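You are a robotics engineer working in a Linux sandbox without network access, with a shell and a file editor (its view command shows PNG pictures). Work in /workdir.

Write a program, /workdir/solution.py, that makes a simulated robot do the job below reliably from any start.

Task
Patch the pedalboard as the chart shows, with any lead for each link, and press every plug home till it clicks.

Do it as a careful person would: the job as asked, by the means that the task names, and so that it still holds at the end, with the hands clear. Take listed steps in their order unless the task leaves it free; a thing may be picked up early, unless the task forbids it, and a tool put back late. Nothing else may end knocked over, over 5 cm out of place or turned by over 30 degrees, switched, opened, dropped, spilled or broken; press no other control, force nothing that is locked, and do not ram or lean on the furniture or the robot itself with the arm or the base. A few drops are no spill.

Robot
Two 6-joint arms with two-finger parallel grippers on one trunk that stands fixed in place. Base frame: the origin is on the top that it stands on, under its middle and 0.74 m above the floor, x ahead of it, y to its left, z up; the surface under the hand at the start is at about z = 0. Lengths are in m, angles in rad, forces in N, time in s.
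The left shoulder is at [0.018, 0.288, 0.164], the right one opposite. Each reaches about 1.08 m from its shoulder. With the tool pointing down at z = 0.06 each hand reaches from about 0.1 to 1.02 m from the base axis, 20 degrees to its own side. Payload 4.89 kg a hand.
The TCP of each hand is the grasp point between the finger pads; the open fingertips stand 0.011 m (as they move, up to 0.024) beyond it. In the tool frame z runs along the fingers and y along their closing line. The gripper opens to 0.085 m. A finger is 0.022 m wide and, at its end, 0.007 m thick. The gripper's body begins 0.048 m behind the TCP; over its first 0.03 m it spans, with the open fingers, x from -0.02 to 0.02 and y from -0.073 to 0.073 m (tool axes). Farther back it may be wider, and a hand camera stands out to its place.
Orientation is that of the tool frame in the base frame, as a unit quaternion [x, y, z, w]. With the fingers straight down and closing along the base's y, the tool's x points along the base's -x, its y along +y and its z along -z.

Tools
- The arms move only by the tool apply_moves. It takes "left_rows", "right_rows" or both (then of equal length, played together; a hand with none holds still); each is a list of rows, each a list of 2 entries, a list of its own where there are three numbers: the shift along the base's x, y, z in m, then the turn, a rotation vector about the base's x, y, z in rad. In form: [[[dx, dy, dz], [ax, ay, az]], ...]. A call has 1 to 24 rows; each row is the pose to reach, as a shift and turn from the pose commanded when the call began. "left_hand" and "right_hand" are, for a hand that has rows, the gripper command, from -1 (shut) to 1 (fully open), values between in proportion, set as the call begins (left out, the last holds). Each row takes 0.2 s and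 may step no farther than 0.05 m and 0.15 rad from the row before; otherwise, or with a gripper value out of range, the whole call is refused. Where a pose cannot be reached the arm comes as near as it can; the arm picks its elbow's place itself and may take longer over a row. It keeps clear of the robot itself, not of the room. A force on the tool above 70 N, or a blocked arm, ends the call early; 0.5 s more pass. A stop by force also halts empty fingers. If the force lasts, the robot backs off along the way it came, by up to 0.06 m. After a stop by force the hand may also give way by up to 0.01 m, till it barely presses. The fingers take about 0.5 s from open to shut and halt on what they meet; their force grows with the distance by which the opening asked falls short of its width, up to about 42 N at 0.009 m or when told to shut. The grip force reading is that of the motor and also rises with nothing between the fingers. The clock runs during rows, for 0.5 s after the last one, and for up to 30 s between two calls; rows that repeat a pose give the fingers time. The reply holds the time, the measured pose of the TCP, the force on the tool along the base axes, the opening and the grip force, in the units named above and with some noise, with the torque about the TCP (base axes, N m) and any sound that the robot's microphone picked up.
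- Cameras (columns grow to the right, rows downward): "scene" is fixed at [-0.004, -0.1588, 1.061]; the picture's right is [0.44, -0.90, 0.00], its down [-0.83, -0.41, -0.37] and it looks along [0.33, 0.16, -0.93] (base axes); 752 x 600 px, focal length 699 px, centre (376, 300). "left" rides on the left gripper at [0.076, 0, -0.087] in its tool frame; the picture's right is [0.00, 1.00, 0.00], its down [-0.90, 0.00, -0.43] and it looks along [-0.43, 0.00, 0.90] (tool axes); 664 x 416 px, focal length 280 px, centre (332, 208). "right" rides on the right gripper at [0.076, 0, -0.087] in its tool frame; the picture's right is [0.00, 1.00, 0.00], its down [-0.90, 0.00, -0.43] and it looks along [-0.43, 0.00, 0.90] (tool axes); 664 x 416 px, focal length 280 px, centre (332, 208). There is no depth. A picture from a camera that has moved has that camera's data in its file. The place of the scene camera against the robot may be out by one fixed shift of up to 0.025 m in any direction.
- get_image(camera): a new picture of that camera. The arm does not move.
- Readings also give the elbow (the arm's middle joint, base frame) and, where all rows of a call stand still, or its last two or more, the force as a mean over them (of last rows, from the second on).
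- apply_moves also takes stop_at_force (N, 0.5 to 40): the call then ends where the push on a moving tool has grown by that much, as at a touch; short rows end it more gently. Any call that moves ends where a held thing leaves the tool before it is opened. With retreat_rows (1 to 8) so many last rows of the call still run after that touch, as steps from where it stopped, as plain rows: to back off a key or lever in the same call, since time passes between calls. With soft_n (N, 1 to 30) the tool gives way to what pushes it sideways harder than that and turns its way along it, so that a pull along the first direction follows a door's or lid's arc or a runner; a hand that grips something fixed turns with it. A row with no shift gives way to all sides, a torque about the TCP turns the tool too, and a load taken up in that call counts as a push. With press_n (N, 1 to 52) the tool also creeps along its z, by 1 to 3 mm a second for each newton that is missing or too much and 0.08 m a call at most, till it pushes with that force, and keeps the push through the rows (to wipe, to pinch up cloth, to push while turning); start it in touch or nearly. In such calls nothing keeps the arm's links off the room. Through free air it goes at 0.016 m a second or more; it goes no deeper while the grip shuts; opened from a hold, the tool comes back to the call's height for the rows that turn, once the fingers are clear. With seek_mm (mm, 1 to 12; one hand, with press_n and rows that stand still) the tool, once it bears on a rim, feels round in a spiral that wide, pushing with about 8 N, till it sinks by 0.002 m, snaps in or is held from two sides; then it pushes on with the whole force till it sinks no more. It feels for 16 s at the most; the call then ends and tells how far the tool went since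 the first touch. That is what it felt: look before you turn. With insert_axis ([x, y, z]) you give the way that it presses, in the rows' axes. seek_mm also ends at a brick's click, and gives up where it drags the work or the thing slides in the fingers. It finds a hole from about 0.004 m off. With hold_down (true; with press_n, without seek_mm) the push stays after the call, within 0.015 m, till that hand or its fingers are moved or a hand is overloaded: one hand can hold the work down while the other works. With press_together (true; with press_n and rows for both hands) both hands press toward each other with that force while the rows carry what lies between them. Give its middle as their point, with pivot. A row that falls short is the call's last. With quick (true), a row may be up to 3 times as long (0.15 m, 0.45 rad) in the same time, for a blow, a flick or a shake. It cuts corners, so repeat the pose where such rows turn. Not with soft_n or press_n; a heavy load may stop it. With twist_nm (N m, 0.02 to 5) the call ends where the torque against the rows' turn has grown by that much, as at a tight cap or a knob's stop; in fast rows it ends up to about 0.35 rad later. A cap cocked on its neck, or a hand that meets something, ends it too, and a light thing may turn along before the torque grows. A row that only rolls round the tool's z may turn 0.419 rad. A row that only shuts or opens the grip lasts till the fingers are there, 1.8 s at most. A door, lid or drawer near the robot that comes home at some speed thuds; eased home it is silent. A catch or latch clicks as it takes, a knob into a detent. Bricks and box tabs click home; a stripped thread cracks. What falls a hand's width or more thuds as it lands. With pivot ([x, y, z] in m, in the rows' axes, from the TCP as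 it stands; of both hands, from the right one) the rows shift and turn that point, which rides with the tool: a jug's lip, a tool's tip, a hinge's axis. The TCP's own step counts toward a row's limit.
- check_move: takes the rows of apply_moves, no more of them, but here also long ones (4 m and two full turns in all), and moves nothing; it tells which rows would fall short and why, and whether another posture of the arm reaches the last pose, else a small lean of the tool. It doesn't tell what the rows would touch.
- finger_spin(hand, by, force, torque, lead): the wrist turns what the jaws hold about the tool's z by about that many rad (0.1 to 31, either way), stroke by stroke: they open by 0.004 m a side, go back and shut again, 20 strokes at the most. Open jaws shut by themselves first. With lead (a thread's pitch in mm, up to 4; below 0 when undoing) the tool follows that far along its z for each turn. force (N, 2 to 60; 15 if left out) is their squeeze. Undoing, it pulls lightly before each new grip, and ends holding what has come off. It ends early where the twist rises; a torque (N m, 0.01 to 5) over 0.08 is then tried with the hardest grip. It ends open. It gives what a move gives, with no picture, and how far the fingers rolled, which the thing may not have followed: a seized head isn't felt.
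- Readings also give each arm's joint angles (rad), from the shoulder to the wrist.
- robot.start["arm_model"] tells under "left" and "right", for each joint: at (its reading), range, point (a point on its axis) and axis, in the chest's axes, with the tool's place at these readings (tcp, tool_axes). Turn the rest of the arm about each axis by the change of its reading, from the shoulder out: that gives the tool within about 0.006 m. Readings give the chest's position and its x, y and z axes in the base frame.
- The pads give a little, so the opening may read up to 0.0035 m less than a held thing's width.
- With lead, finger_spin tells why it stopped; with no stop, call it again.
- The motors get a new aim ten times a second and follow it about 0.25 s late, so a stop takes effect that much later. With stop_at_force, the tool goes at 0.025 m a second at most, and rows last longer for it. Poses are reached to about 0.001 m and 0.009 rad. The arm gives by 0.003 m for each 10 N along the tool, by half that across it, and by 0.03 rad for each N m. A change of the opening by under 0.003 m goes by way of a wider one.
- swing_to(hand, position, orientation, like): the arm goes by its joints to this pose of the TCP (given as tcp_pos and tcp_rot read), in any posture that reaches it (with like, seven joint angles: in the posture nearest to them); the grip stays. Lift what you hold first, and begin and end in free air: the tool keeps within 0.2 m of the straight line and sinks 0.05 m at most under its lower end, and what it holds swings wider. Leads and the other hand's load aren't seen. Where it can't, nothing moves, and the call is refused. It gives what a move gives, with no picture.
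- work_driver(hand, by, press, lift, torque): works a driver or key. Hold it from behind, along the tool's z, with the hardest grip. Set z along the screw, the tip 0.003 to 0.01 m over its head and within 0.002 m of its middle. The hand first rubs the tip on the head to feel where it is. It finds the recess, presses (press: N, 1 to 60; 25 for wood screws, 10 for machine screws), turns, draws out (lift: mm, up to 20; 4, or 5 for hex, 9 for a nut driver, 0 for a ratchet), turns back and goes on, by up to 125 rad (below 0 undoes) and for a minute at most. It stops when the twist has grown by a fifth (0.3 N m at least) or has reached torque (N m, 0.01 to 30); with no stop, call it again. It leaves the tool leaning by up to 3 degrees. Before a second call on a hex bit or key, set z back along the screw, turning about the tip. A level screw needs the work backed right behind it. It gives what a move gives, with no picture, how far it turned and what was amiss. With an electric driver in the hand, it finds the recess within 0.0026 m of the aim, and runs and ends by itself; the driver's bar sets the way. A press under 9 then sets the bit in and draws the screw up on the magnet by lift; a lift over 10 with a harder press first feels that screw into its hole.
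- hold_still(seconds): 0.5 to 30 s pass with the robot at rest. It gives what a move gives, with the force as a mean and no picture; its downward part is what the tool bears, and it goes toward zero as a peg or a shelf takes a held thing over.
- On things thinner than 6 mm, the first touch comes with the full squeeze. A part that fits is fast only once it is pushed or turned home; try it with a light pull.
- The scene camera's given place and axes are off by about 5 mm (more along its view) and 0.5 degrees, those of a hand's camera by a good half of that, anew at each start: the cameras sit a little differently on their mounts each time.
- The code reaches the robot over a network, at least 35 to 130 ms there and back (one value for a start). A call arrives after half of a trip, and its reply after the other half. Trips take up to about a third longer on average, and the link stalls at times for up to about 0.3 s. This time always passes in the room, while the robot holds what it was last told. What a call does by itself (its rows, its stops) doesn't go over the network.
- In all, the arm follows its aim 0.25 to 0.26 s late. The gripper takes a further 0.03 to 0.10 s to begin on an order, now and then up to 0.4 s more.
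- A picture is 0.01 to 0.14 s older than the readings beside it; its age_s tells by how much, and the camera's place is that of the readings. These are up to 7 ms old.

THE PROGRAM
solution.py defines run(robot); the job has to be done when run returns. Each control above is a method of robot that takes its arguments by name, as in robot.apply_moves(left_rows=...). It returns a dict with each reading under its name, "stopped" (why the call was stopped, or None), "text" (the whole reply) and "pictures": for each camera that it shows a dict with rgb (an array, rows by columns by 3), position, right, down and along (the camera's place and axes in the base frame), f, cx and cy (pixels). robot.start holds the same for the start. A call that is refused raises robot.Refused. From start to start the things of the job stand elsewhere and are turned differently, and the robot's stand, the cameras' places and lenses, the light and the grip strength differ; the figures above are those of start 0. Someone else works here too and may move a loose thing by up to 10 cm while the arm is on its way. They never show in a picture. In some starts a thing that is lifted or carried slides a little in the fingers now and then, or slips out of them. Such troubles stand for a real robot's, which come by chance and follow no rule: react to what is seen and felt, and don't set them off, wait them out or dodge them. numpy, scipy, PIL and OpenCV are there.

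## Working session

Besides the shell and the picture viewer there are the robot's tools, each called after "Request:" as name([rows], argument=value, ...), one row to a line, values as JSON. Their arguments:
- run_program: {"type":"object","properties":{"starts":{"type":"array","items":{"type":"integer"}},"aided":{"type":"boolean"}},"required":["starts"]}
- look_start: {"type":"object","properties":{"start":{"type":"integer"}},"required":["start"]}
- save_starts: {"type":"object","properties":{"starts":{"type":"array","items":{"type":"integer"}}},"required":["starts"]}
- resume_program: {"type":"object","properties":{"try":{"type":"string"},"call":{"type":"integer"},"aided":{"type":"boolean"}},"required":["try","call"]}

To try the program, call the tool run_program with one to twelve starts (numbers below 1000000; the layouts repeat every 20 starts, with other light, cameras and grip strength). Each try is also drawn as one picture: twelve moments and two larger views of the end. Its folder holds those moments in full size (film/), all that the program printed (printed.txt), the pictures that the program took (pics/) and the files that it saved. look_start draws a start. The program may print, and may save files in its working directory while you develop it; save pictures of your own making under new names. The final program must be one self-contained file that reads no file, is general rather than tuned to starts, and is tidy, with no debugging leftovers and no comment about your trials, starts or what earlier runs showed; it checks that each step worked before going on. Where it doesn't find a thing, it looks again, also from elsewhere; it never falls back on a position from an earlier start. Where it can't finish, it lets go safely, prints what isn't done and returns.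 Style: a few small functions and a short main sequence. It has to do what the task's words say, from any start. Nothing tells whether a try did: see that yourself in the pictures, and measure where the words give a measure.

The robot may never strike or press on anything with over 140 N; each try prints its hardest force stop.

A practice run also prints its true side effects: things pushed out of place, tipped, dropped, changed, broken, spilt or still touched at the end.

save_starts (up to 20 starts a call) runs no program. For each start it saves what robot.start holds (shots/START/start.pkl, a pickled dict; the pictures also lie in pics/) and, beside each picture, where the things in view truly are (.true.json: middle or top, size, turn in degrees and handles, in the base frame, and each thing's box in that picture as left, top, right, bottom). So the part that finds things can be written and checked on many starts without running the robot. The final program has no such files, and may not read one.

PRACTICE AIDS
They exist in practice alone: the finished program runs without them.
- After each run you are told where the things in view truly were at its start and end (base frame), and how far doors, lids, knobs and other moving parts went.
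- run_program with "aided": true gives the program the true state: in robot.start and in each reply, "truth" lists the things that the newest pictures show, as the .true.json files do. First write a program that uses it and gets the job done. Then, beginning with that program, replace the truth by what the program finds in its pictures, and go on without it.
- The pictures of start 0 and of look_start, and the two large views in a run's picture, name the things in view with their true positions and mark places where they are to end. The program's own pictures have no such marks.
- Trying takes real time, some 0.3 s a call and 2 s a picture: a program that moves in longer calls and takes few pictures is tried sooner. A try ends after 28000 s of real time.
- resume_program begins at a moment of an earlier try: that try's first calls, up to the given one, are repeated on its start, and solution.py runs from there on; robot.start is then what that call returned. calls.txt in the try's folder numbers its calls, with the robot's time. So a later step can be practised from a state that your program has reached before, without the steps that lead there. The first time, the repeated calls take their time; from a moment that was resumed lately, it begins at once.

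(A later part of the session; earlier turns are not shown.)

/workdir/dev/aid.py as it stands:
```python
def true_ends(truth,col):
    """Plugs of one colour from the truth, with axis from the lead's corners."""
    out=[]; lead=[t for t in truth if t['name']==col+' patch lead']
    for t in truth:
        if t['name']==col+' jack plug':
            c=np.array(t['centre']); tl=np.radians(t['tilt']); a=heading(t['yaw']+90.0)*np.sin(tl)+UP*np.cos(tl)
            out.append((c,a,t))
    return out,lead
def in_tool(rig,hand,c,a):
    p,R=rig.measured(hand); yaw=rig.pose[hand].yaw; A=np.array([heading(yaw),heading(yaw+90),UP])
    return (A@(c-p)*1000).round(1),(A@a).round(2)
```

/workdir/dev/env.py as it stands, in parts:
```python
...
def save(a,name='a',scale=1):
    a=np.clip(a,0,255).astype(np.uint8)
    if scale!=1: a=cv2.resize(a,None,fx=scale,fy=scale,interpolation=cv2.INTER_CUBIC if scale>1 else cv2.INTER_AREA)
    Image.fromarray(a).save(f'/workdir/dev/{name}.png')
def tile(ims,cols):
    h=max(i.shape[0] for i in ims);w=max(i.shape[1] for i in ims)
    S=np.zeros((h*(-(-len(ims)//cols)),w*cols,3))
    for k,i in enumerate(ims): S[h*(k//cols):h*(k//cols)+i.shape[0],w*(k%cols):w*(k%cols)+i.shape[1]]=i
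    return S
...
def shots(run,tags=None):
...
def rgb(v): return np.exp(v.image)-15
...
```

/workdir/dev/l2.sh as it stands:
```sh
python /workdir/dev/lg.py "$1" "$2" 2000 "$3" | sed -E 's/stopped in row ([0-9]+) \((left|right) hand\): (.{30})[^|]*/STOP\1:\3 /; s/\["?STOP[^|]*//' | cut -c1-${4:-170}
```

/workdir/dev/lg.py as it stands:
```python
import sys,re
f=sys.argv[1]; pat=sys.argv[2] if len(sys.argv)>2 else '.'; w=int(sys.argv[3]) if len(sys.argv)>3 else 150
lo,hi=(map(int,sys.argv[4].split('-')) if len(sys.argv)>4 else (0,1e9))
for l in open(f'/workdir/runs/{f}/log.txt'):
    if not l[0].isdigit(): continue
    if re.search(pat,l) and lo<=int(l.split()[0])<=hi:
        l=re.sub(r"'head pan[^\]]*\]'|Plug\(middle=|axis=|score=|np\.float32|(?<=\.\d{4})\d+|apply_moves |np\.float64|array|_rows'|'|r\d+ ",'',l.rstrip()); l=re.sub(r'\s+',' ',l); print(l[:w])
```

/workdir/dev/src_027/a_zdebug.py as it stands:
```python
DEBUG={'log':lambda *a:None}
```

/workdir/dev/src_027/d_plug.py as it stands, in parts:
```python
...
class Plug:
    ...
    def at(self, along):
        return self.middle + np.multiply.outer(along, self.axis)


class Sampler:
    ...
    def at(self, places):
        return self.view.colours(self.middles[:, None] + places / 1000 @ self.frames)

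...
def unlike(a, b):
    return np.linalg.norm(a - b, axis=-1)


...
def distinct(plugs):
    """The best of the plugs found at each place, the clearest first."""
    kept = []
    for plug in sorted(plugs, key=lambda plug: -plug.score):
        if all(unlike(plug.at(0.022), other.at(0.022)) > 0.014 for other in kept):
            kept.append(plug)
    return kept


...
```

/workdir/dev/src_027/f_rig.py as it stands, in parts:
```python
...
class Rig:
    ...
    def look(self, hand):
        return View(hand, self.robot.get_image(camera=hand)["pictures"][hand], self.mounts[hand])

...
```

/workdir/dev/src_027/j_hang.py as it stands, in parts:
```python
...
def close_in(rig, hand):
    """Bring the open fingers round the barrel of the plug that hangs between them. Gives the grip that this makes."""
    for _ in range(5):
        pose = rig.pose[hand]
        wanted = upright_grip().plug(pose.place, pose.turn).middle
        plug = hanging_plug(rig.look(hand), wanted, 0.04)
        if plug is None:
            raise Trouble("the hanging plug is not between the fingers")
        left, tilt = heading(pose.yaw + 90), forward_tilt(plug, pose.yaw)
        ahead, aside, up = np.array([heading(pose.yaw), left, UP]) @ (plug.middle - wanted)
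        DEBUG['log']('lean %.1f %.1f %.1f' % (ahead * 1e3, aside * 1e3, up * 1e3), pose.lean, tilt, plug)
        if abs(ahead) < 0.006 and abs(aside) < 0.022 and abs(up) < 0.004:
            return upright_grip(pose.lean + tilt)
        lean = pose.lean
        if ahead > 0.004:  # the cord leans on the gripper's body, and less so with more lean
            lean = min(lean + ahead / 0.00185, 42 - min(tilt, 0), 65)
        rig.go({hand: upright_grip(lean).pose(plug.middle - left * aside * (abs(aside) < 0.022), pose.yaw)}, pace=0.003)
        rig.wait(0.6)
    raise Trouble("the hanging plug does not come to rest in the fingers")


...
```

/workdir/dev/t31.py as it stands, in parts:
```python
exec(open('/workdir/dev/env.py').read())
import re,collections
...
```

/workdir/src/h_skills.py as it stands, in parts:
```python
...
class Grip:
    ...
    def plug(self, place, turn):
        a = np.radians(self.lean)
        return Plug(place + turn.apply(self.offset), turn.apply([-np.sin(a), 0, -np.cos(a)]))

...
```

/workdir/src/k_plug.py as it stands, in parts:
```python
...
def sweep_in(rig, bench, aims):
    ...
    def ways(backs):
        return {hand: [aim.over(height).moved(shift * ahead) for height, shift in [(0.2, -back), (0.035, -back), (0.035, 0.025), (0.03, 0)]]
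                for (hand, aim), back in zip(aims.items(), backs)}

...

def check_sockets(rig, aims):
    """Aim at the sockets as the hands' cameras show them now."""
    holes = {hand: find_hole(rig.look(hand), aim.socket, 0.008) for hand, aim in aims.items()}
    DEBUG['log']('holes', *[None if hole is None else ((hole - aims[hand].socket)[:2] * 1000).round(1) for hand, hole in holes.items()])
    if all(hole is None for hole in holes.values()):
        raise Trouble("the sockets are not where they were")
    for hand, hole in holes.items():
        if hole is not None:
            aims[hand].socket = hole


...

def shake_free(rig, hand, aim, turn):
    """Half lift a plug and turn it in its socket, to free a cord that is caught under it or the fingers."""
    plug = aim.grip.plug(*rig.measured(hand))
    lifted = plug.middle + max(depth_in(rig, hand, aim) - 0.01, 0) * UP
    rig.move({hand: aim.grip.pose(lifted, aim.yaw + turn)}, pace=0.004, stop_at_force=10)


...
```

View /workdir/runs/029_start129/film.png

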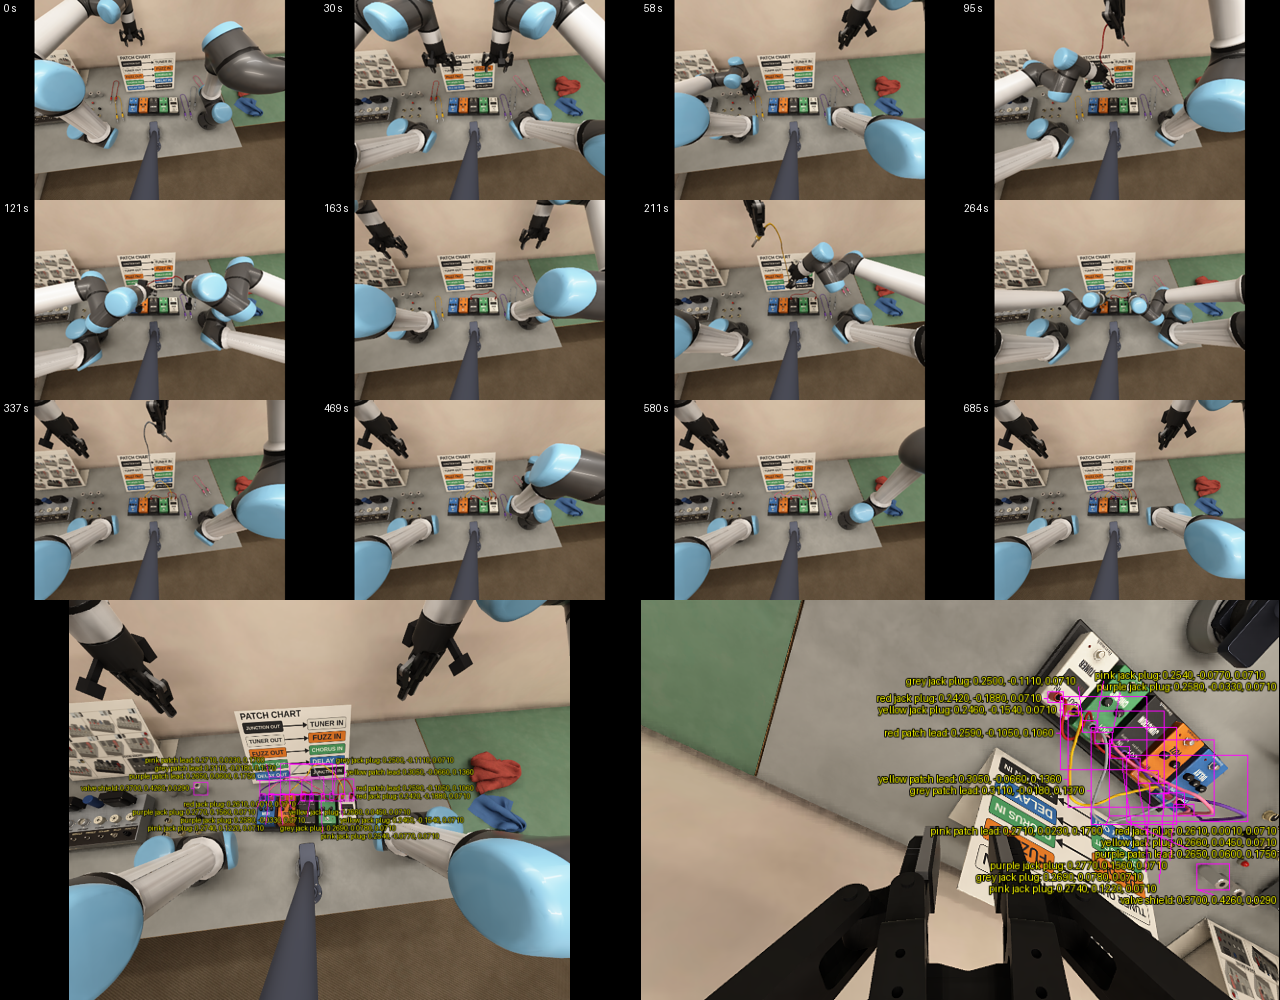

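```bash
cd /workdir && export OMP_NUM_THREADS=1 OPENBLAS_NUM_THREADS=1 && cat > dev/t33.py <<'E'
exec(open('/workdir/dev/env.py').read())
ims=[]
for run in sys.argv[2:]:
  for p in [p for p in shots(run,['check_sockets']) if p['cam']==sys.argv[1]][1:]:
    im=rgb(p['view'])[::-1,::-1][40:,60:-60].copy(); cv2.putText(im,'%s %d'%(run[-3:],p['n']),(5,20),0,0.6,(255,255,0),2); ims.append(im)
save(tile(ims,4),scale=0.9)
E
python dev/t33.py right 029_start131 029_start129 029_start133; sh dev/l2.sh 029_start131 'press|shake|enter|depth' 340-385 170 | cut -d' ' -f1,3- | sed 's/the force on the tool changed//'
```

```text
361 enter {right: 3} | r [ 0.27 -0.0591 0.1276] F[-0.2, 0.1, -0.7] g0.0133
362 enter {right: 1} | r [ 0.2715 -0.0599 0.1285] F[-0.1, -0.5, 0.2] g0.0133
363 enter {right: 6, stop_at_force: 8} | r [ 0.2704 -0.0601 0.1149] F[0.6, -1.0, 3.3] g0.0133
363 depth 0.0110
364 enter {left: 3} | l [0.22 0.1341 0.1334] F[-0.3, -0.3, -0.3] g0.0139
365 enter {left: 1} | l [0.2195 0.1354 0.1312] F[-0.1, -0.6, -0.3] g0.0139
366 enter {left: 5, stop_at_force: 8} | l [0.219 0.1356 0.1176] F[-0.2, -0.3, 1.8] g0.0139
366 depth 0.0108
367 press {right: 7, stop_at_force: 28} STOP7:  | r [ 0.2701 -0.0598 0.0992] F[-2.4, -5.1, 7.4] g0.0133
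367 home depth 0.0267 6
368 press {right: 1} | r [ 0.2707 -0.06 0.0994] F[-2.3, -2.7, 1.4] g0.0133
369 shake_free {right: 5, stop_at_force: 10} STOP3:  | r [ 0.2707 -0.0601 0.1021] F[-3.6, -4.8, 7.7] g0.0133
370 press {right: 5, stop_at_force: 36} STOP5:  | r [ 0.2706 -0.0606 0.0985] F[-2.0, -3.6, 2.8] g0.0133
370 home depth 0.0274 6
371 press {right: 1} | r [ 0.271 -0.0602 0.0985] F[-3.8, -5.2, 4.2] g0.0133
372 shake_free {right: 5, stop_at_force: 10} STOP4:  | r [ 0.2707 -0.0601 0.1028] F[1.6, 0.4, 4.4] g0.0133
373 press {right: 5, stop_at_force: 36} STOP5:  | r [ 0.2705 -0.0601 0.0955] F[5.0, 3.0, -2.6] g0.0133
373 home depth 0.0304 7
374 press {right: 1} | r [ 0.2707 -0.0601 0.0953] F[0.7, -1.9, -1.2] g0.0133
375 press {right: 2, stop_at_force: 22} STOP2:  | r [ 0.2705 -0.0603 0.0955] F[-7.9, -6.1, 7.6] g0.0133
375 home depth 0.0304 7
376 press {right: 1} | r [ 0.2705 -0.0601 0.0959] F[-5.2, -5.8, 8.3] g0.0133
377 press {left: 7, stop_at_force: 28} STOP7:  | l [0.2193 0.1353 0.0978] F[0.0, 0.4, 3.1] g0.0137
377 home depth 0.0306 8
378 press {left: 1} | l [0.2193 0.1353 0.0978] F[1.4, -1.4, 0.2] g0.0137
379 press {left: 2, stop_at_force: 22} | l [0.2191 0.1353 0.0977] F[0.0, 3.1, 17.0] g0.0137
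379 home depth 0.0306 8
380 press {left: 1} | l [0.2193 0.1355 0.0978] F[-0.8, -1.7, 5.3] g0.0137
```

View /workdir/dev/a.png

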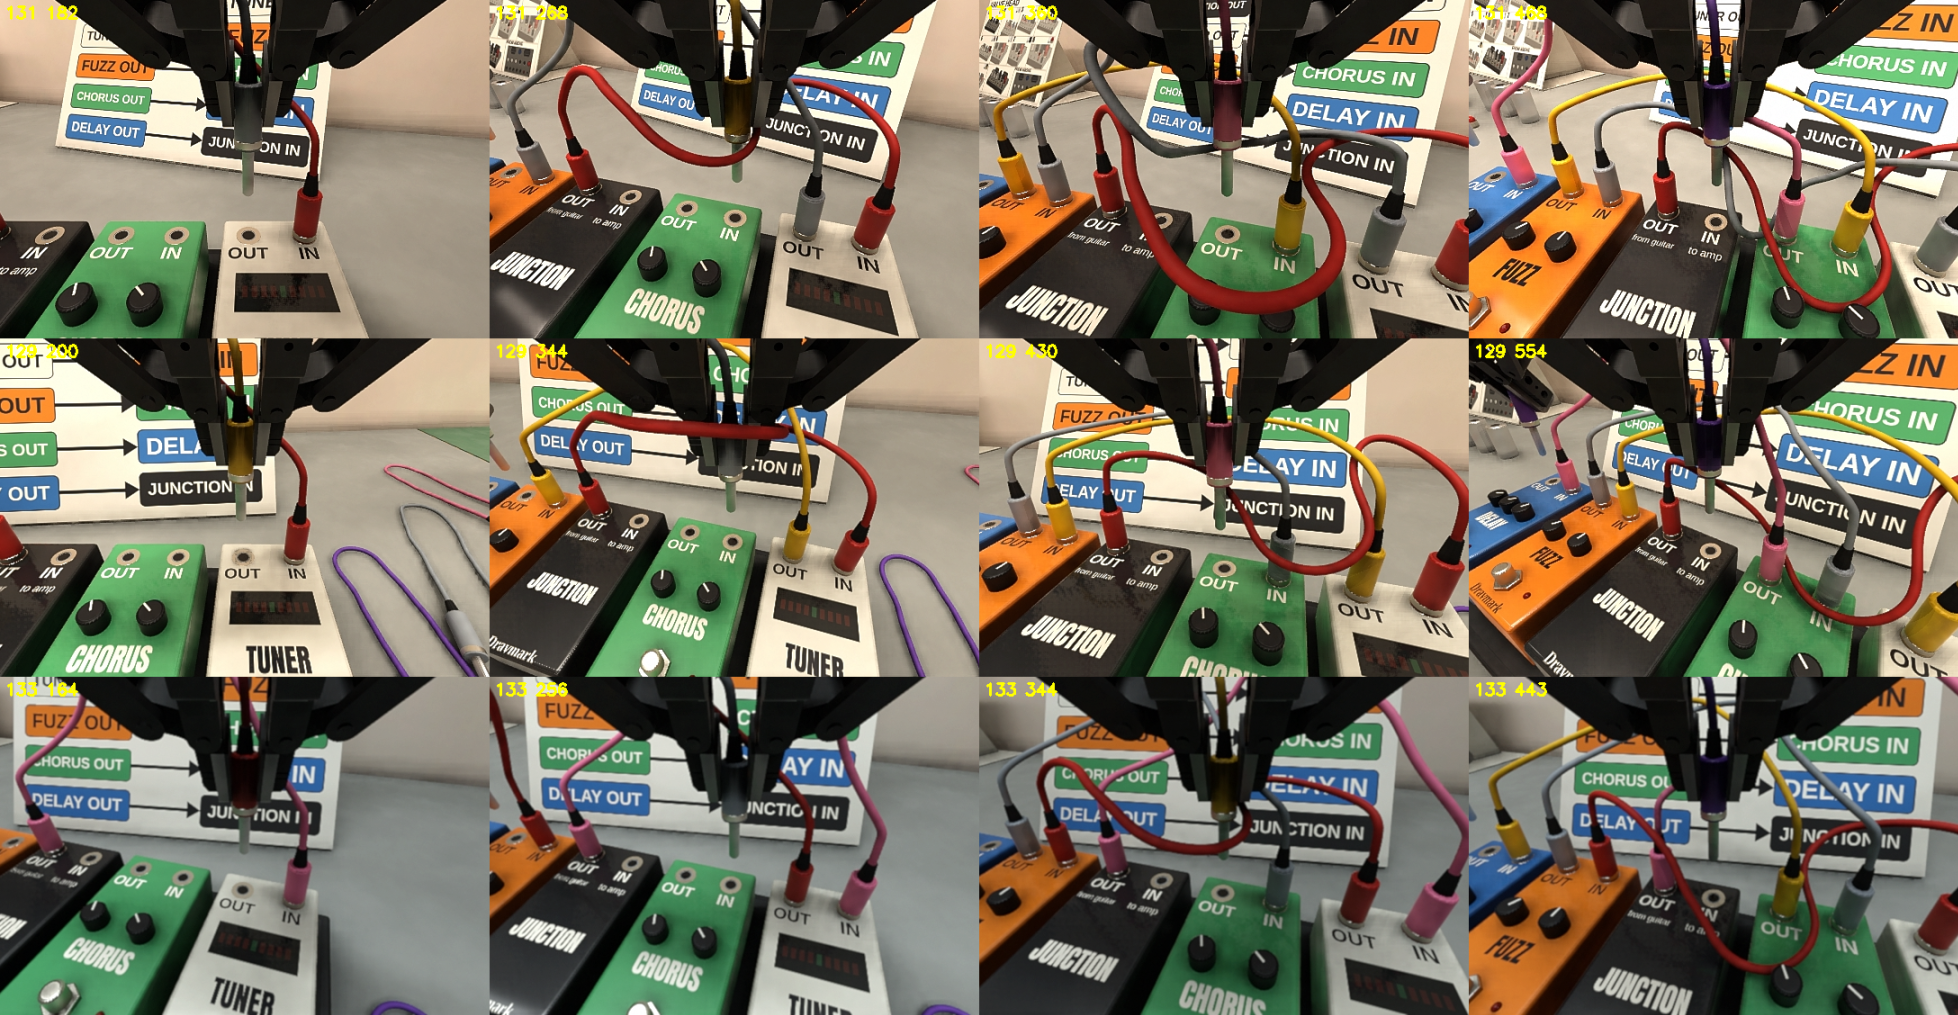

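```bash
cd /workdir && export OMP_NUM_THREADS=1 OPENBLAS_NUM_THREADS=1 && awk '$1>=233 && $1<=250' runs/029_start129/log.txt | cut -d' ' -f1,4- | cut -c1-190 | head -8; grep '^233 .* hover' runs/029_start129/log.txt | cut -c1-900; sed -n '/^def approach/,/^def take_plug/p' src/i_pick.py
```

```text
233 pic right approach
233 hover Plug(middle=array([ 0.2113, -0.3101,  0.007 ]), axis=array([ 0.9239, -0.3827,  0.    ]), score=np.float32(0.763543)) [Plug(middle=array([ 0.2112, -0.3143,  0.007 ]), axis=array([ 0
234 pick_way check_move {'right_rows': 6}  ["right hand would fall short: row 3, 4, 5, 6 (row 3: the arm would meet the robot's body; short by 0.069 m and 0.0 rad; no clear posture reaches t
235 pick_way check_move {'right_rows': 6}  ["right hand would fall short: row 1, 2, 3, 4, 5, 6 (row 1: the arm would meet the robot's body; short by 0.0 m and 0.175 rad; no clear posture rea
236 pick_way check_move {'right_rows': 6}  ["right hand would fall short: row 3, 4, 5, 6 (row 3: the arm would meet the robot's body; short by 0.055 m and 0.0 rad; no clear posture reaches t
237 pick_way check_move {'right_rows': 6}  ["right hand would fall short: row 1, 2, 3, 4, 5, 6 (row 1: the arm would meet the robot's body; short by 0.0 m and 1.536 rad; no clear posture rea
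238 pick_way check_move {'right_rows': 6}  ["right hand would fall short: row 1, 2, 3, 4, 5, 6 (row 1: the arm would meet the robot's body; short by 0.0 m and 1.902 rad; no clear posture rea
239 pick_way check_move {'right_rows': 6}  ['right hand would fall short: row 3, 4, 5, 6 (row 3: joint 6 at its end (1 is at the shoulder); short by 0.062 m and 0.0 rad; no clear posture rea
233 t290.5 r445 hover Plug(middle=array([ 0.2113, -0.3101,  0.007 ]), axis=array([ 0.9239, -0.3827,  0.    ]), score=np.float32(0.763543)) [Plug(middle=array([ 0.2112, -0.3143,  0.007 ]), axis=array([ 0.9382, -0.3461,  0.    ]), score=np.float32(0.56417453)), Plug(middle=array([ 0.1947, -0.351 ,  0.007 ]), axis=array([ 0.9469, -0.3214,  0.    ]), score=np.float32(0.55836844)), Plug(middle=array([ 0.1213, -0.2598,  0.007 ]), axis=array([1., 0., 0.]), score=np.float32(0.545689)), Plug(middle=array([ 0.2127, -0.3101,  0.007 ]), axis=array([-0.9239,  0.3827,  0.    ]), score=np.float32(0.44869053))]
def approach(rig, bench, hand, plug, way):
    """Hover over a lying plug and look again, following it if it has been moved. Gives the way on from there."""
    for _ in range(3):
        for pose in way.down[:2]:
            rig.go({hand: pose})
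        found = [seen for seen in lying_plugs(rig.look(hand), plug.middle, 0.15, 0.15) if seen.score > 0.42 and lies_free(bench, seen)]
        DEBUG['log']('hover', plug, found)
        if not found:
            break
        expected, plug = plug, min(found, key=lambda seen: unlike(seen.middle, plug.middle))
        shift = unlike(plug.at(-TIP), expected.at(-TIP)) + unlike(plug.middle, expected.middle)
        way = pick_way(rig, bench, hand, plug) or (way if shift < 0.012 else None)
        if way is None:
            break
        if shift < 0.04:
            return way
    raise Trouble("the plug is not where it was seen, or not in reach")


def take_plug(rig, hand, way):
```

```bash
cd /workdir && export OMP_NUM_THREADS=1 OPENBLAS_NUM_THREADS=1 && cat > dev/sub.py <<'E'
def sub(f,a,b):
    f='/workdir/src/'+f; s=open(f).read(); assert s.count(a)==1,(f,a,s.count(a)); open(f,'w').write(s.replace(a,b))
E
python - <<'E'
exec(open('/workdir/dev/sub.py').read())
sub('d_plug.py','if all(unlike(plug.at(0.022), other.at(0.022)) > 0.014 for other in kept):','if all(unlike(plug.at(along), other.at(along)) > 0.012 for other in kept for along in (0.0, 0.022)):')
sub('k_plug.py','[(0.2, -back), (0.035, -back), (0.035, 0.025), (0.03, 0)]','[(0.2, -back), (0.025, -back), (0.025, 0.06), (0.03, 0)]')
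sub('k_plug.py','''            shake_free(rig, hand, aim, turn)
''','''            DEBUG['log']('blocked', rig.look(hand).f)
            shake_free(rig, hand, aim, turn)
''')
sub('j_hang.py','''    for _ in range(5):
        pose = rig.pose[hand]''','''    for _ in range(6):
        pose = rig.pose[hand]''')
sub('j_hang.py','if abs(ahead) < 0.006 and','if -0.004 < ahead < 0.006 and')
E
sh dev/mk.sh dev/main.py
```

```text
(no output)
```

Request:
run_program(starts=[151,149,153,152])

```text
start 151: the program ran to its end; ended at 637 s after 509 calls; force stops 0; side effects: none; picture: runs/030_start151/film.png
truly, at the start (base frame, m): red patch lead middle [0.382, 0.333, 0.003]; red jack plug middle [0.263, 0.356, 0.007], turned -90.0 degrees; red jack plug middle [0.263, 0.312, 0.007], turned -90.0 degrees; yellow patch lead middle [0.256, 0.251, 0.003]; purple patch lead middle [0.228, -0.321, 0.003]; purple jack plug middle [0.119, -0.268, 0.007], turned -106.0 degrees; purple jack plug middle [0.107, -0.31, 0.007], turned -106.0 degrees; grey patch lead middle [0.336, -0.309, 0.004]; grey jack plug middle [0.217, -0.331, 0.008], turned -67.0 degrees; grey jack plug middle [0.233, -0.373, 0.007], turned -69.0 degrees; pink patch lead middle [0.306, -0.527, 0.003]; pink jack plug middle [0.203, -0.464, 0.007], turned -111.0 degrees; pink jack plug middle [0.187, -0.505, 0.007], turned -111.0 degrees; patch chart middle [0.561, 0.021, 0.133], turned -91.0 degrees; blue polishing cloth middle [0.113, -0.806, 0.015]; red t-shirt middle [0.318, -0.854, 0.026]
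truly, at the end (base frame, m): red patch lead middle [0.311, -0.071, 0.166]; red jack plug middle [0.299, -0.168, 0.071], turned -37.0 degrees; red jack plug middle [0.254, 0.017, 0.071], turned 171.0 degrees; yellow patch lead middle [0.281, 0.035, 0.166]; yellow jack plug middle [0.226, 0.135, 0.071], turned -147.0 degrees; yellow jack plug middle [0.273, -0.059, 0.071], turned -30.0 degrees; purple patch lead middle [0.271, 0.079, 0.169]; purple jack plug middle [0.218, 0.168, 0.071], turned -161.0 degrees; purple jack plug middle [0.262, -0.016, 0.071], turned -27.0 degrees; grey patch lead middle [0.299, -0.031, 0.165]; grey jack plug middle [0.291, -0.135, 0.071], turned 4.0 degrees; grey jack plug middle [0.244, 0.06, 0.071], turned -141.0 degrees; pink patch lead middle [0.288, 0.014, 0.166]; pink jack plug middle [0.281, -0.092, 0.072], turned 24.0 degrees; pink jack plug middle [0.236, 0.093, 0.071], turned -149.0 degrees; valve shield middle [0.37, 0.426, 0.029], turned -90.0 degrees

start 149: the program ran to its end; ended at 586 s after 479 calls; force stops 0; side effects: none; picture: runs/030_start149/film.png
truly, at the start (base frame, m): red patch lead middle [0.437, 0.316, 0.003]; red jack plug middle [0.319, 0.343, 0.007], turned -93.0 degrees; red jack plug middle [0.316, 0.3, 0.007], turned -92.0 degrees; yellow patch lead middle [0.275, 0.281, 0.003]; yellow jack plug middle [0.153, 0.282, 0.007], turned -80.0 degrees; yellow jack plug middle [0.161, 0.238, 0.007], turned -80.0 degrees; purple patch lead middle [0.231, -0.275, 0.003]; purple jack plug middle [0.112, -0.256, 0.007], turned -91.0 degrees; grey patch lead middle [0.306, -0.37, 0.003]; grey jack plug middle [0.201, -0.309, 0.007], turned -110.0 degrees; grey jack plug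 middle [0.187, -0.351, 0.007], turned -110.0 degrees; pink patch lead middle [0.42, -0.449, 0.003]; pink jack plug middle [0.3, -0.466, 0.007], turned -72.0 degrees; pink jack plug middle [0.314, -0.508, 0.007], turned -72.0 degrees; patch chart middle [0.472, 0.001, 0.133], turned -91.0 degrees
truly, at the end (base frame, m): red patch lead middle [0.284, -0.101, 0.16]; red jack plug middle [0.242, -0.188, 0.071], turned -48.0 degrees; red jack plug middle [0.261, 0.001, 0.071], turned 169.0 degrees; yellow patch lead middle [0.29, 0.005, 0.164]; yellow jack plug middle [0.274, 0.122, 0.071], turned 148.0 degrees; yellow jack plug middle [0.254, -0.077, 0.071], turned -5.0 degrees; purple patch lead middle [0.261, 0.06, 0.175]; purple jack plug middle [0.258, -0.033, 0.071], turned -11.0 degrees; purple jack plug middle [0.277, 0.156, 0.071], turned 170.0 degrees; grey patch lead middle [0.282, -0.056, 0.14]; grey jack plug middle [0.246, -0.155, 0.071], turned -14.0 degrees; grey jack plug middle [0.266, 0.045, 0.071], turned -166.0 degrees; pink patch lead middle [0.286, -0.016, 0.171]; pink jack plug middle [0.25, -0.111, 0.071], turned 13.0 degrees; pink jack plug middle [0.269, 0.078, 0.071], turned -170.0 degrees; valve shield middle [0.37, 0.426, 0.029], turned -90.0 degrees

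start 153: the program ran to its end; ended at 572 s after 461 calls; force stops 0; side effects: none; picture: runs/030_start153/film.png
truly, at the start (base frame, m): red patch lead middle [0.387, 0.373, 0.003]; red jack plug middle [0.275, 0.42, 0.007], turned -102.0 degrees; red jack plug middle [0.266, 0.377, 0.007], turned -102.0 degrees; yellow patch lead middle [0.265, 0.285, 0.003]; purple patch lead middle [0.234, -0.21, 0.003]; grey patch lead middle [0.284, -0.318, 0.003]; grey jack plug middle [0.193, -0.239, 0.007], turned -119.0 degrees; grey jack plug middle [0.169, -0.276, 0.007], turned -122.0 degrees; pink patch lead middle [0.323, -0.352, 0.005]; pink jack plug middle [0.202, -0.365, 0.007], turned -78.0 degrees; pink jack plug middle [0.215, -0.404, 0.007], turned -73.0 degrees; patch chart middle [0.525, 0.034, 0.133], turned -81.0 degrees; red t-shirt middle [0.368, -0.804, 0.026]; pedalboard middle [0.274, 0.022, 0.039], turned -90.0 degrees
truly, at the end (base frame, m): red patch lead middle [0.299, 0.06, 0.149]; red jack plug middle [0.319, -0.039, 0.071], turned -22.0 degrees; red jack plug middle [0.317, 0.161, 0.071], turned -174.0 degrees; yellow patch lead middle [0.364, 0.095, 0.151]; yellow jack plug middle [0.317, 0.195, 0.071], turned -162.0 degrees; yellow jack plug middle [0.319, 0.005, 0.071], turned -38.0 degrees; purple patch lead middle [0.365, 0.024, 0.153]; purple jack plug middle [0.318, 0.117, 0.071], turned -135.0 degrees; purple jack plug middle [0.319, -0.073, 0.071], turned -17.0 degrees; grey patch lead middle [0.363, -0.014, 0.152]; grey jack plug middle [0.318, 0.083, 0.071], turned -143.0 degrees; grey jack plug middle [0.32, -0.117, 0.071], turned -18.0 degrees; pink patch lead middle [0.366, -0.054, 0.154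]; pink jack plug middle [0.32, -0.151, 0.071], turned 10.0 degrees; pink jack plug middle [0.318, 0.039, 0.071], turned -170.0 degrees

start 152: the program ran to its end; ended at 605 s after 448 calls; force stops 0; side effects: none; picture: runs/030_start152/film.png
truly, at the start (base frame, m): red patch lead middle [0.473, 0.422, 0.003]; red jack plug middle [0.353, 0.408, 0.007], turned -73.0 degrees; red jack plug middle [0.366, 0.366, 0.007], turned -73.0 degrees; yellow patch lead middle [0.341, 0.397, 0.003]; yellow jack plug middle [0.234, 0.34, 0.007], turned -52.0 degrees; yellow jack plug middle [0.261, 0.305, 0.007], turned -52.0 degrees; purple patch lead middle [0.372, -0.211, 0.005]; purple jack plug middle [0.26, -0.182, 0.009], turned 67.0 degrees; purple jack plug middle [0.255, -0.227, 0.007], turned 106.0 degrees; grey patch lead middle [0.365, -0.33, 0.007]; grey jack plug middle [0.247, -0.314, 0.007], turned 79.0 degrees; grey jack plug middle [0.254, -0.354, 0.008], turned 109.0 degrees; pink patch lead middle [0.332, -0.516, 0.003]; pink jack plug middle [0.25, -0.426, 0.007], turned -127.0 degrees; pink jack plug middle [0.224, -0.461, 0.007], turned -127.0 degrees; patch chart middle [0.602, -0.042, 0.133], turned -94.0 degrees
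truly, at the end (base frame, m): red patch lead middle [0.376, -0.026, 0.145]; red jack plug middle [0.344, -0.12, 0.071], turned -16.0 degrees; red jack plug middle [0.333, 0.07, 0.071], turned 178.0 degrees; yellow patch lead middle [0.379, 0.012, 0.154]; yellow jack plug middle [0.33, 0.114, 0.071], turned -156.0 degrees; yellow jack plug middle [0.342, -0.086, 0.071], turned -38.0 degrees; purple patch lead middle [0.323, 0.132, 0.172]; purple jack plug middle [0.323, 0.226, 0.071], turned 51.0 degrees; purple jack plug middle [0.335, 0.036, 0.071], turned -138.0 degrees; grey patch lead middle [0.373, 0.056, 0.158]; grey jack plug middle [0.339, -0.042, 0.071], turned 166.0 degrees; grey jack plug middle [0.328, 0.148, 0.071], turned 47.0 degrees; pink patch lead middle [0.338, 0.093, 0.173]; pink jack plug middle [0.337, -0.008, 0.071], turned 9.0 degrees; pink jack plug middle [0.326, 0.192, 0.071], turned -142.0 degrees
```

```bash
cd /workdir && ls && ls src dev && wc -l src/*.py && cat dev/mk.sh dev/main.py dev/hook.py
```

```text
__pycache__
dev
pics
runs
shots
solution.py
src
start0
dev:
a.png
aid.py
b.png
cands.pkl
e1.py
e10.py
e2.py
e3.py
e4.py
e5.py
e6.py
e7.py
e8.py
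e9.py
env.py
feats.pkl
geo.py
hook.py
l2.sh
layouts.py
lg.py
lib0.py
main.py
mk.sh
peek.py
plugs.pkl
sheet.py
sheet0.png
sheet1.png
sheet2.png
sheet3.png
sheet4.png
src_027
st.py
sub.py
t1.py
t10.py
t11.py
t12.py
t13.py
t14.py
t15.py
t16.py
t17.py
t18.py
t19.py
t2.py
t20.py
t21.py
t22.py
t23.py
t24.py
t25.py
t26.py
t27.py
t28.py
t29.py
t3.py
t30.py
t31.py
t32.py
t33.py
t4.py
t5.py
t6.py
t7.py
t8.py
t9.py

src:
a_head.py
a_zdebug.py
b_view.py
c_board.py
d_plug.py
f_rig.py
g_survey.py
h_skills.py
i_pick.py
j_hang.py
k_plug.py
m_job.py
   74 src/a_head.py
    1 src/a_zdebug.py
   87 src/b_view.py
  145 src/c_board.py
  174 src/d_plug.py
  129 src/f_rig.py
  112 src/g_survey.py
   65 src/h_skills.py
  143 src/i_pick.py
  116 src/j_hang.py
  159 src/k_plug.py
   82 src/m_job.py
 1287 total
cd /workdir; cat src/[a-x]_*.py dev/hook.py "$@" > solution.py; python -m py_compile solution.py
def run(robot):
    robot=Spy(robot); DEBUG['log']=robot.log
    try: job(robot)
    except Trouble as e: print('TROUBLE',e)
    finally:
        robot.done(); pickle.dump(DEBUG.get('calib'),open('calib.pkl','wb'))
# ---- dev hooks
import pickle, time, json, sys
np.set_printoptions(precision=4, suppress=True, linewidth=170)
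class Spy:
    def __init__(s, robot):
        s.r=robot; s.start=robot.start; s.Refused=robot.Refused; s.n=0; s.f=open('log.txt','w'); s.truth=robot.start.get('truth'); s.pics=[]; s.t=0; s.t0=time.time(); s.last=robot.start
    def __getattr__(s,name):
        fn=getattr(s.r,name)
        def call(**k):
            r=fn(**k); s.n+=1; s.t=r.get('time',s.t)
            if 'truth' in r: s.truth=r['truth']
            if 'left_tcp_pos' in r: s.last=r
            if name=='get_image':
                s.pics.append(dict(n=s.n,cam=k['camera'],tag=(who(),k['camera'],None),truth=r.get('truth'),read={a:b for a,b in s.last.items() if a.startswith(('left_','right_'))}))
                s.log('pic',k['camera'],who())
            else:
                extra=[l for l in r['text'].split('\n') if not l.startswith(('left_','right_','chest','time','head pan','left joints','right joints','stops so far','hardest press'))]
                hs=[h for h in HANDS if h+'_rows' in k]
                s.log(who(),name,{a:(len(b) if a.endswith('rows') else b) for a,b in k.items()},r.get('stopped') or '',extra or '',
                      *[ '| %s %s F%s g%.4f'%(h[0],np.array(r[h+'_tcp_pos']),r[h+'_ft_force'],r[h+'_finger_gap']) for h in hs if h+'_tcp_pos' in r])
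            return r
        return call
    def log(s,*a):
        print(s.n,'t%.1f'%s.t,'r%d'%(time.time()-s.t0),*a,file=s.f,flush=True)
    def done(s):
        pickle.dump(s.pics,open('pics.pkl','wb'))
def who():
    f=sys._getframe(2)
    while f.f_code.co_name in ('call','apply','move','go','grip','wait','look','look_from','reaches','<listcomp>','<dictcomp>'): f=f.f_back
    return f.f_code.co_name
```

```bash
cd /workdir && cat src/a_head.py src/a_zdebug.py src/b_view.py src/c_board.py
```

```text
"""Patch the pedalboard as its chart shows.

For each link, one hand lifts a lead by a plug, and the hands take the two
plugs in turn as they hang tip down. Each hand's camera then measures how the
other hand holds its plug, and both plugs are pressed home till they click.
"""
import itertools
import time
from dataclasses import dataclass, field, replace

import cv2
import numpy as np
from scipy.optimize import least_squares
from scipy.spatial.transform import Rotation

HANDS = ("left", "right")
SIDE = {"left": 1, "right": -1}
OTHER = {"left": "right", "right": "left"}
UP = np.array([0.0, 0.0, 1.0])
DOWN = Rotation.from_quat([0, 1, 0, 0])

# The board: five pedals in a row, each with OUT on its left and IN on its right.
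PEDALS = 5
SOCKET_Z = 0.0635
SOCKET_ROW = np.array([0.078 * (2 - i) + 0.017 * s for i in range(PEDALS) for s in (1, -1)])


class Trouble(Exception):
    """A step did not work."""


def unit(v):
    return v / np.linalg.norm(v, axis=-1, keepdims=True)


def heading(yaw):
    """The level unit vector at this angle (degrees) from the base's x."""
    a = np.radians(yaw)
    return np.stack([np.cos(a), np.sin(a), np.zeros_like(a)], -1)


def bearing(v):
    return np.degrees(np.arctan2(v[1], v[0]))


def wrap(angle):
    return (angle + 180) % 360 - 180


def grid(*ranges):
    """All combinations of the values, one to a row."""
    return np.stack(np.meshgrid(*ranges, indexing="ij"), -1).reshape(-1, len(ranges))


def span(half, step):
    return np.arange(-round(half / step), round(half / step) + 1) * step


OPEN = 0.085
AJAR = 0.035
SHOULDER = 0.135
SWAY_FILTER = np.convolve(np.ones(6), np.ones(6))  # a hanging lead sways to and fro in six rows


BASE = np.array([0.06, 0.42, 0.0])  # of the left arm
HANG_AT = np.array([0.28, 0.0, 0.28])
INWARD = 67.5
CAMERA_AT = np.array([0.076, 0.0, -0.087])
CATCH_LEAN = 33
TIP = 0.046  # from the middle of a plug's barrel to its tip
SHAFT = 0.030


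ARM_STIFFNESS = 3500  # N/m
DEBUG={'log':lambda *a:None}
# ---------------------------------------------------------------- pictures

class View:
    """A picture and the place of its camera, corrected for how the camera sits on its mount."""

    def __init__(self, camera, picture, mount=np.zeros(6)):
        self.camera = camera
        self.image = np.log(np.asarray(picture["rgb"], np.float32) + 15)
        self.f = picture["f"]
        self.centre = np.array([picture["cx"], picture["cy"]]) - 0.5
        self.told_place = np.array(picture["position"])
        self.told_axes = Rotation.from_matrix([picture[k] for k in ("right", "down", "along")]).as_matrix()
        self.correct(mount)

    def correct(self, mount):
        self.place = self.told_place + mount[:3] @ self.told_axes
        self.axes = Rotation.from_rotvec(mount[3:]).as_matrix() @ self.told_axes

    def project(self, points):
        local = (points - self.place) @ self.axes.T
        return self.centre + self.f * local[..., :2] / np.maximum(local[..., 2:], 1e-3)

    def shows(self, points):
        """Which points lie in the picture and clear of the camera's own open fingers."""
        pixels = self.project(points)
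        inside = np.all((pixels > 2) & (pixels < np.array(self.image.shape[1::-1]) - 3), -1)
        across, down = np.moveaxis((pixels - self.centre) / self.f, -1, 0)
        finger = (abs(across) > 0.35) & (down > np.maximum(0.14, 0.5 * abs(across) - 0.12)) | (down > 0.66)
        return inside & ~finger

    def colours(self, points):
        """The logarithms of the colours at which these points in space appear."""
        pixels = self.project(points).astype(np.float32)
        flat = pixels.reshape(-1, 2)
        padded = np.resize(flat, (-(-len(flat) // 1024), 1024, 2))
        found = cv2.remap(self.image, padded, None, cv2.INTER_LINEAR, borderMode=cv2.BORDER_REPLICATE)
        return found.reshape(-1, 3)[:len(flat)].reshape(*pixels.shape[:-1], 3)


def level_patch(centre, half_x, half_y, step):
    """Points of a level grid, indexed by x and y."""
    xs, ys = span(half_x, step), span(half_y, step)
    return centre + grid(xs, ys, [0.0]).reshape(len(xs), len(ys), 3)


def disc_mean(image, radius):
    size = int(radius) + 1
    kernel = np.clip(radius + 0.5 - np.hypot(*np.mgrid[-size:size + 1, -size:size + 1]), 0, 1)
    return cv2.filter2D(image, -1, kernel / kernel.sum(), borderType=cv2.BORDER_REPLICATE)


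def shifted(image, offset):
    """The image as read at an offset (rows, columns) from each pixel."""
    return np.roll(image, -np.round(offset[:2]).astype(int), (0, 1))


def dark_spots(view, points, step, inner, outer):
    """How much darker each point of a grid is than nearly all of a circle round it."""
    light = view.colours(points).mean(-1)
    smooth = disc_mean(light, 0.001 / step)
    circle = np.sort([shifted(smooth, heading(a) * outer / step) for a in range(0, 360, 30)], 0)
    return np.clip(circle[1] - disc_mean(light, inner / step), 0, None) * view.shows(points)


def climb(score, start, steps, rounds=4):
    """Maximise score(rows of parameters) near start, on ever finer grids."""
    moves = grid(*[(0, -1, 1)] * len(start)) * steps
    for _ in range(rounds):
        for _ in range(8):
            scores = score(start + moves)
            start = start + moves[scores.argmax()]
            if scores.argmax() == 0:
                break
        moves = moves / 2
    return start, scores.max()


def best(rows, scores, count):
    return rows[np.argsort(-scores)[:count]]


def softly(x, half):
    """Rises from 0 toward 1, and is a half at x = half."""
    x = np.maximum(x, 0)
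    return x / (x + half)


# ---------------------------------------------------------------- the board and the chart

@dataclass
class Board:
    middle: np.ndarray  # of the row of sockets
    yaw: float

    @property
    def sockets(self):
        """OUT and IN of each pedal, from left to right."""
        return self.at(0.0, SOCKET_ROW)

    def at(self, ahead, left):
        return self.middle + np.multiply.outer(ahead, heading(self.yaw)) + np.multiply.outer(left, heading(self.yaw + 90))

    def distance(self, points):
        """How far points lie outside the board's outline, as seen from above."""
        offset = points - self.at(-0.044, 0.0)
        ahead, left = abs(offset @ heading(self.yaw)) - 0.075, abs(offset @ heading(self.yaw + 90)) - 0.205
        return np.hypot(np.maximum(ahead, 0), np.maximum(left, 0))


def find_board(views, row=SOCKET_ROW):
    """The board, by the row of its empty sockets in pictures from above; or None."""
    step = 0.001
    points = level_patch(np.array([0.38, 0.0, SOCKET_Z]), 0.28, 0.42, step)
    holes = np.max([dark_spots(view, points, step, 0.002, 0.0057) for view in views], 0)
    holes = cv2.dilate(np.minimum(holes, 0.5).astype(np.float32), np.ones((5, 5)))
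    holes = cv2.GaussianBlur(holes, None, 1.0)[::2, ::2]
    best, board = 0.33, None
    for yaw in span(45, 0.5):
        score = sum(shifted(holes, heading(yaw + 90) * s / (2 * step)) for s in row) / len(row)
        if score.max() > best:
            best, board = score.max(), Board(points[::2, ::2].reshape(-1, 3)[score.argmax()], yaw)
    return board


def find_hole(view, near, reach):
    """The middle of the empty socket within reach of a point, or None."""
    step = 0.0004
    points = level_patch(near, reach + 0.008, reach + 0.008, step)
    holes = dark_spots(view, points, step, 0.002, 0.0057) * (np.linalg.norm(points - near, axis=-1) < reach)
    if holes.max() < 0.35:
        return None
    hole = points.reshape(-1, 3)[holes.argmax()]
    for _ in range(3):
        points = level_patch(hole, 0.006, 0.006, step / 2)
        radius = np.linalg.norm(points - hole, axis=-1)
        light = view.colours(points).mean(-1)
        dark, ring = np.median(light[radius < 0.002]), np.percentile(light[abs(radius - 0.0055) < 0.0005], 25)
        weight = np.clip((ring - light) / max(ring - dark, 0.1) * 2 - 0.4, 0, 1) * (radius < 0.0052)
        if not weight.any():
            return None
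        hole = np.average(points.reshape(-1, 3), 0, weight.ravel())
    return hole if view.shows(points).all() else None


def fit_board(views, board, reach):
    """Fit the board's place and both hand cameras' mounts to the sockets seen. Gives None where they don't agree."""
    seen = []
    for view in views:
        holes = {i: find_hole(view, socket, reach) for i, socket in enumerate(board.sockets) if view.shows(socket)}
        holes = {i: hole for i, hole in holes.items() if hole is not None}
        if holes:
            seen.append((view, list(holes), view.project(np.array(list(holes.values())))))

    def unpack(p):
        return Board(p[:3], p[3]), dict(zip(HANDS, p[4:].reshape(2, 6)))

    def misses(p):
        fitted, mounts = unpack(p)
        for view, _, _ in seen:
            view.correct(mounts[view.camera])
        pixels = [(view.project(fitted.sockets[which]) - at).ravel() / 0.3 for view, which, at in seen]
        return np.concatenate([*pixels, p[4:] / np.tile([0.004] * 3 + [0.008] * 3, 2), [(p[2] - SOCKET_Z) / 0.002]])

    fit = least_squares(misses, np.r_[board.middle, board.yaw, np.zeros(12)], loss="soft_l1",
                        x_scale=np.r_[[0.001] * 3, 0.3, [0.002] * 12])
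    count = len(fit.fun) - 13
    if count < 40 or np.median(abs(fit.fun[:count])) > 2:
        return None
    DEBUG['fit'] = fit, seen
    return unpack(fit.x)


def chart_points(places, up, left):
    """Points on the chart's sloping face, for rows of (x, y, yaw) of the middle of its foot."""
    foot = places[:, None, :] * [1, 1, 0]
    ahead, across = heading(places[:, None, 2]), heading(places[:, None, 2] + 90)
    return foot + up.reshape(-1, 1) * (0.485 * ahead + 0.875 * UP) + left.reshape(-1, 1) * across


def label_points(places, ups, lefts):
    """Points round the middle of each label, indexed by place, label (from the top row down, OUT then IN) and point."""
    row, column, up, left = grid(0.246 - 0.052 * np.arange(PEDALS), [0.12, -0.12], ups, lefts).T
    return chart_points(places, row + up, column + left).reshape(len(places), 2 * PEDALS, -1, 3)


def chart_score(view, places):
    """How well the picture shows bright paper all round coloured labels."""
    inside = np.concatenate([label_points(places, [-0.013, 0.013], [-0.04, 0.04]), label_points(places, [0.013], [-0.064, 0.064])], 2)
    around = np.concatenate([label_points(places, [-0.026, 0.026], [-0.04, 0.04]), label_points(places, [0.013], [-0.081, 0.081])], 2)
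    darker = (view.colours(around) - view.colours(inside)).max(-1)
    return (softly(darker, 0.4) * view.shows(inside) * view.shows(around)).mean((1, 2))


def label_colours(view, place):
    """The colours of the labels against their paper, NaN for those out of sight."""
    inside = label_points(place[None], [-0.0145, 0.0145], span(0.06, 0.01))[0]
    paper = label_points(place[None], [-0.026, 0.026], span(0.06, 0.01))[0]
    shown = view.shows(inside) & view.shows(paper)
    against = view.colours(inside) - view.colours(paper)
    return np.array([np.median(c[s], 0) if s.sum() > 6 else [np.nan] * 3 for c, s in zip(against, shown)])


def pedal_colours(views, board):
    points = np.array([board.at(*grid([-0.003, 0, 0.003], y + np.array([-0.003, 0, 0.003])).T) for y in SOCKET_ROW.reshape(-1, 2).mean(1)])
    colours = [np.median(view.colours(points), 1) for view in views if view.shows(points).all()]
    return np.median([c - c.mean(0) for c in colours], 0) if colours else None


def read_chart(views, pedals):
    """The chart's place and its links as (OUT socket, IN socket), by the labels' colours; or None."""
    places = grid(np.arange(0.3, 0.7, 0.008), span(0.3, 0.02), span(20, 5))
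    readings = []
    for view in views:
        scores = np.concatenate([chart_score(view, part) for part in np.array_split(places, 8)])
        tops = [climb(lambda p: chart_score(view, p), places[i], [0.004, 0.008, 2]) for i in np.argsort(-scores)[:8]]
        place, score = max(tops, key=lambda top: top[1])
        DEBUG.setdefault('chart', []).append((place, score))
        if score > 0.25:
            readings.append((score, place, label_colours(view, place)))
    if not readings:
        return None
    labels = np.ma.median(np.ma.masked_invalid([colours for _, _, colours in readings]), 0).filled(np.nan)
    columns = []
    for column in (labels[0::2], labels[1::2]):
        unlike = np.linalg.norm((column - column.mean(0))[:, None] - pedals, axis=-1)
        if np.isnan(unlike).any() or len(set(unlike.argmin(1))) < PEDALS:
            return None
        DEBUG.setdefault('margin', []).append((np.sort(unlike, 1)[:, 0].max(), np.diff(np.sort(unlike, 1)[:, :2]).min()))
        columns.append(unlike.argmin(1))
    return max(readings, key=lambda r: r[0])[1], [(2 * out, 2 * into + 1) for out, into in zip(*columns)]
```

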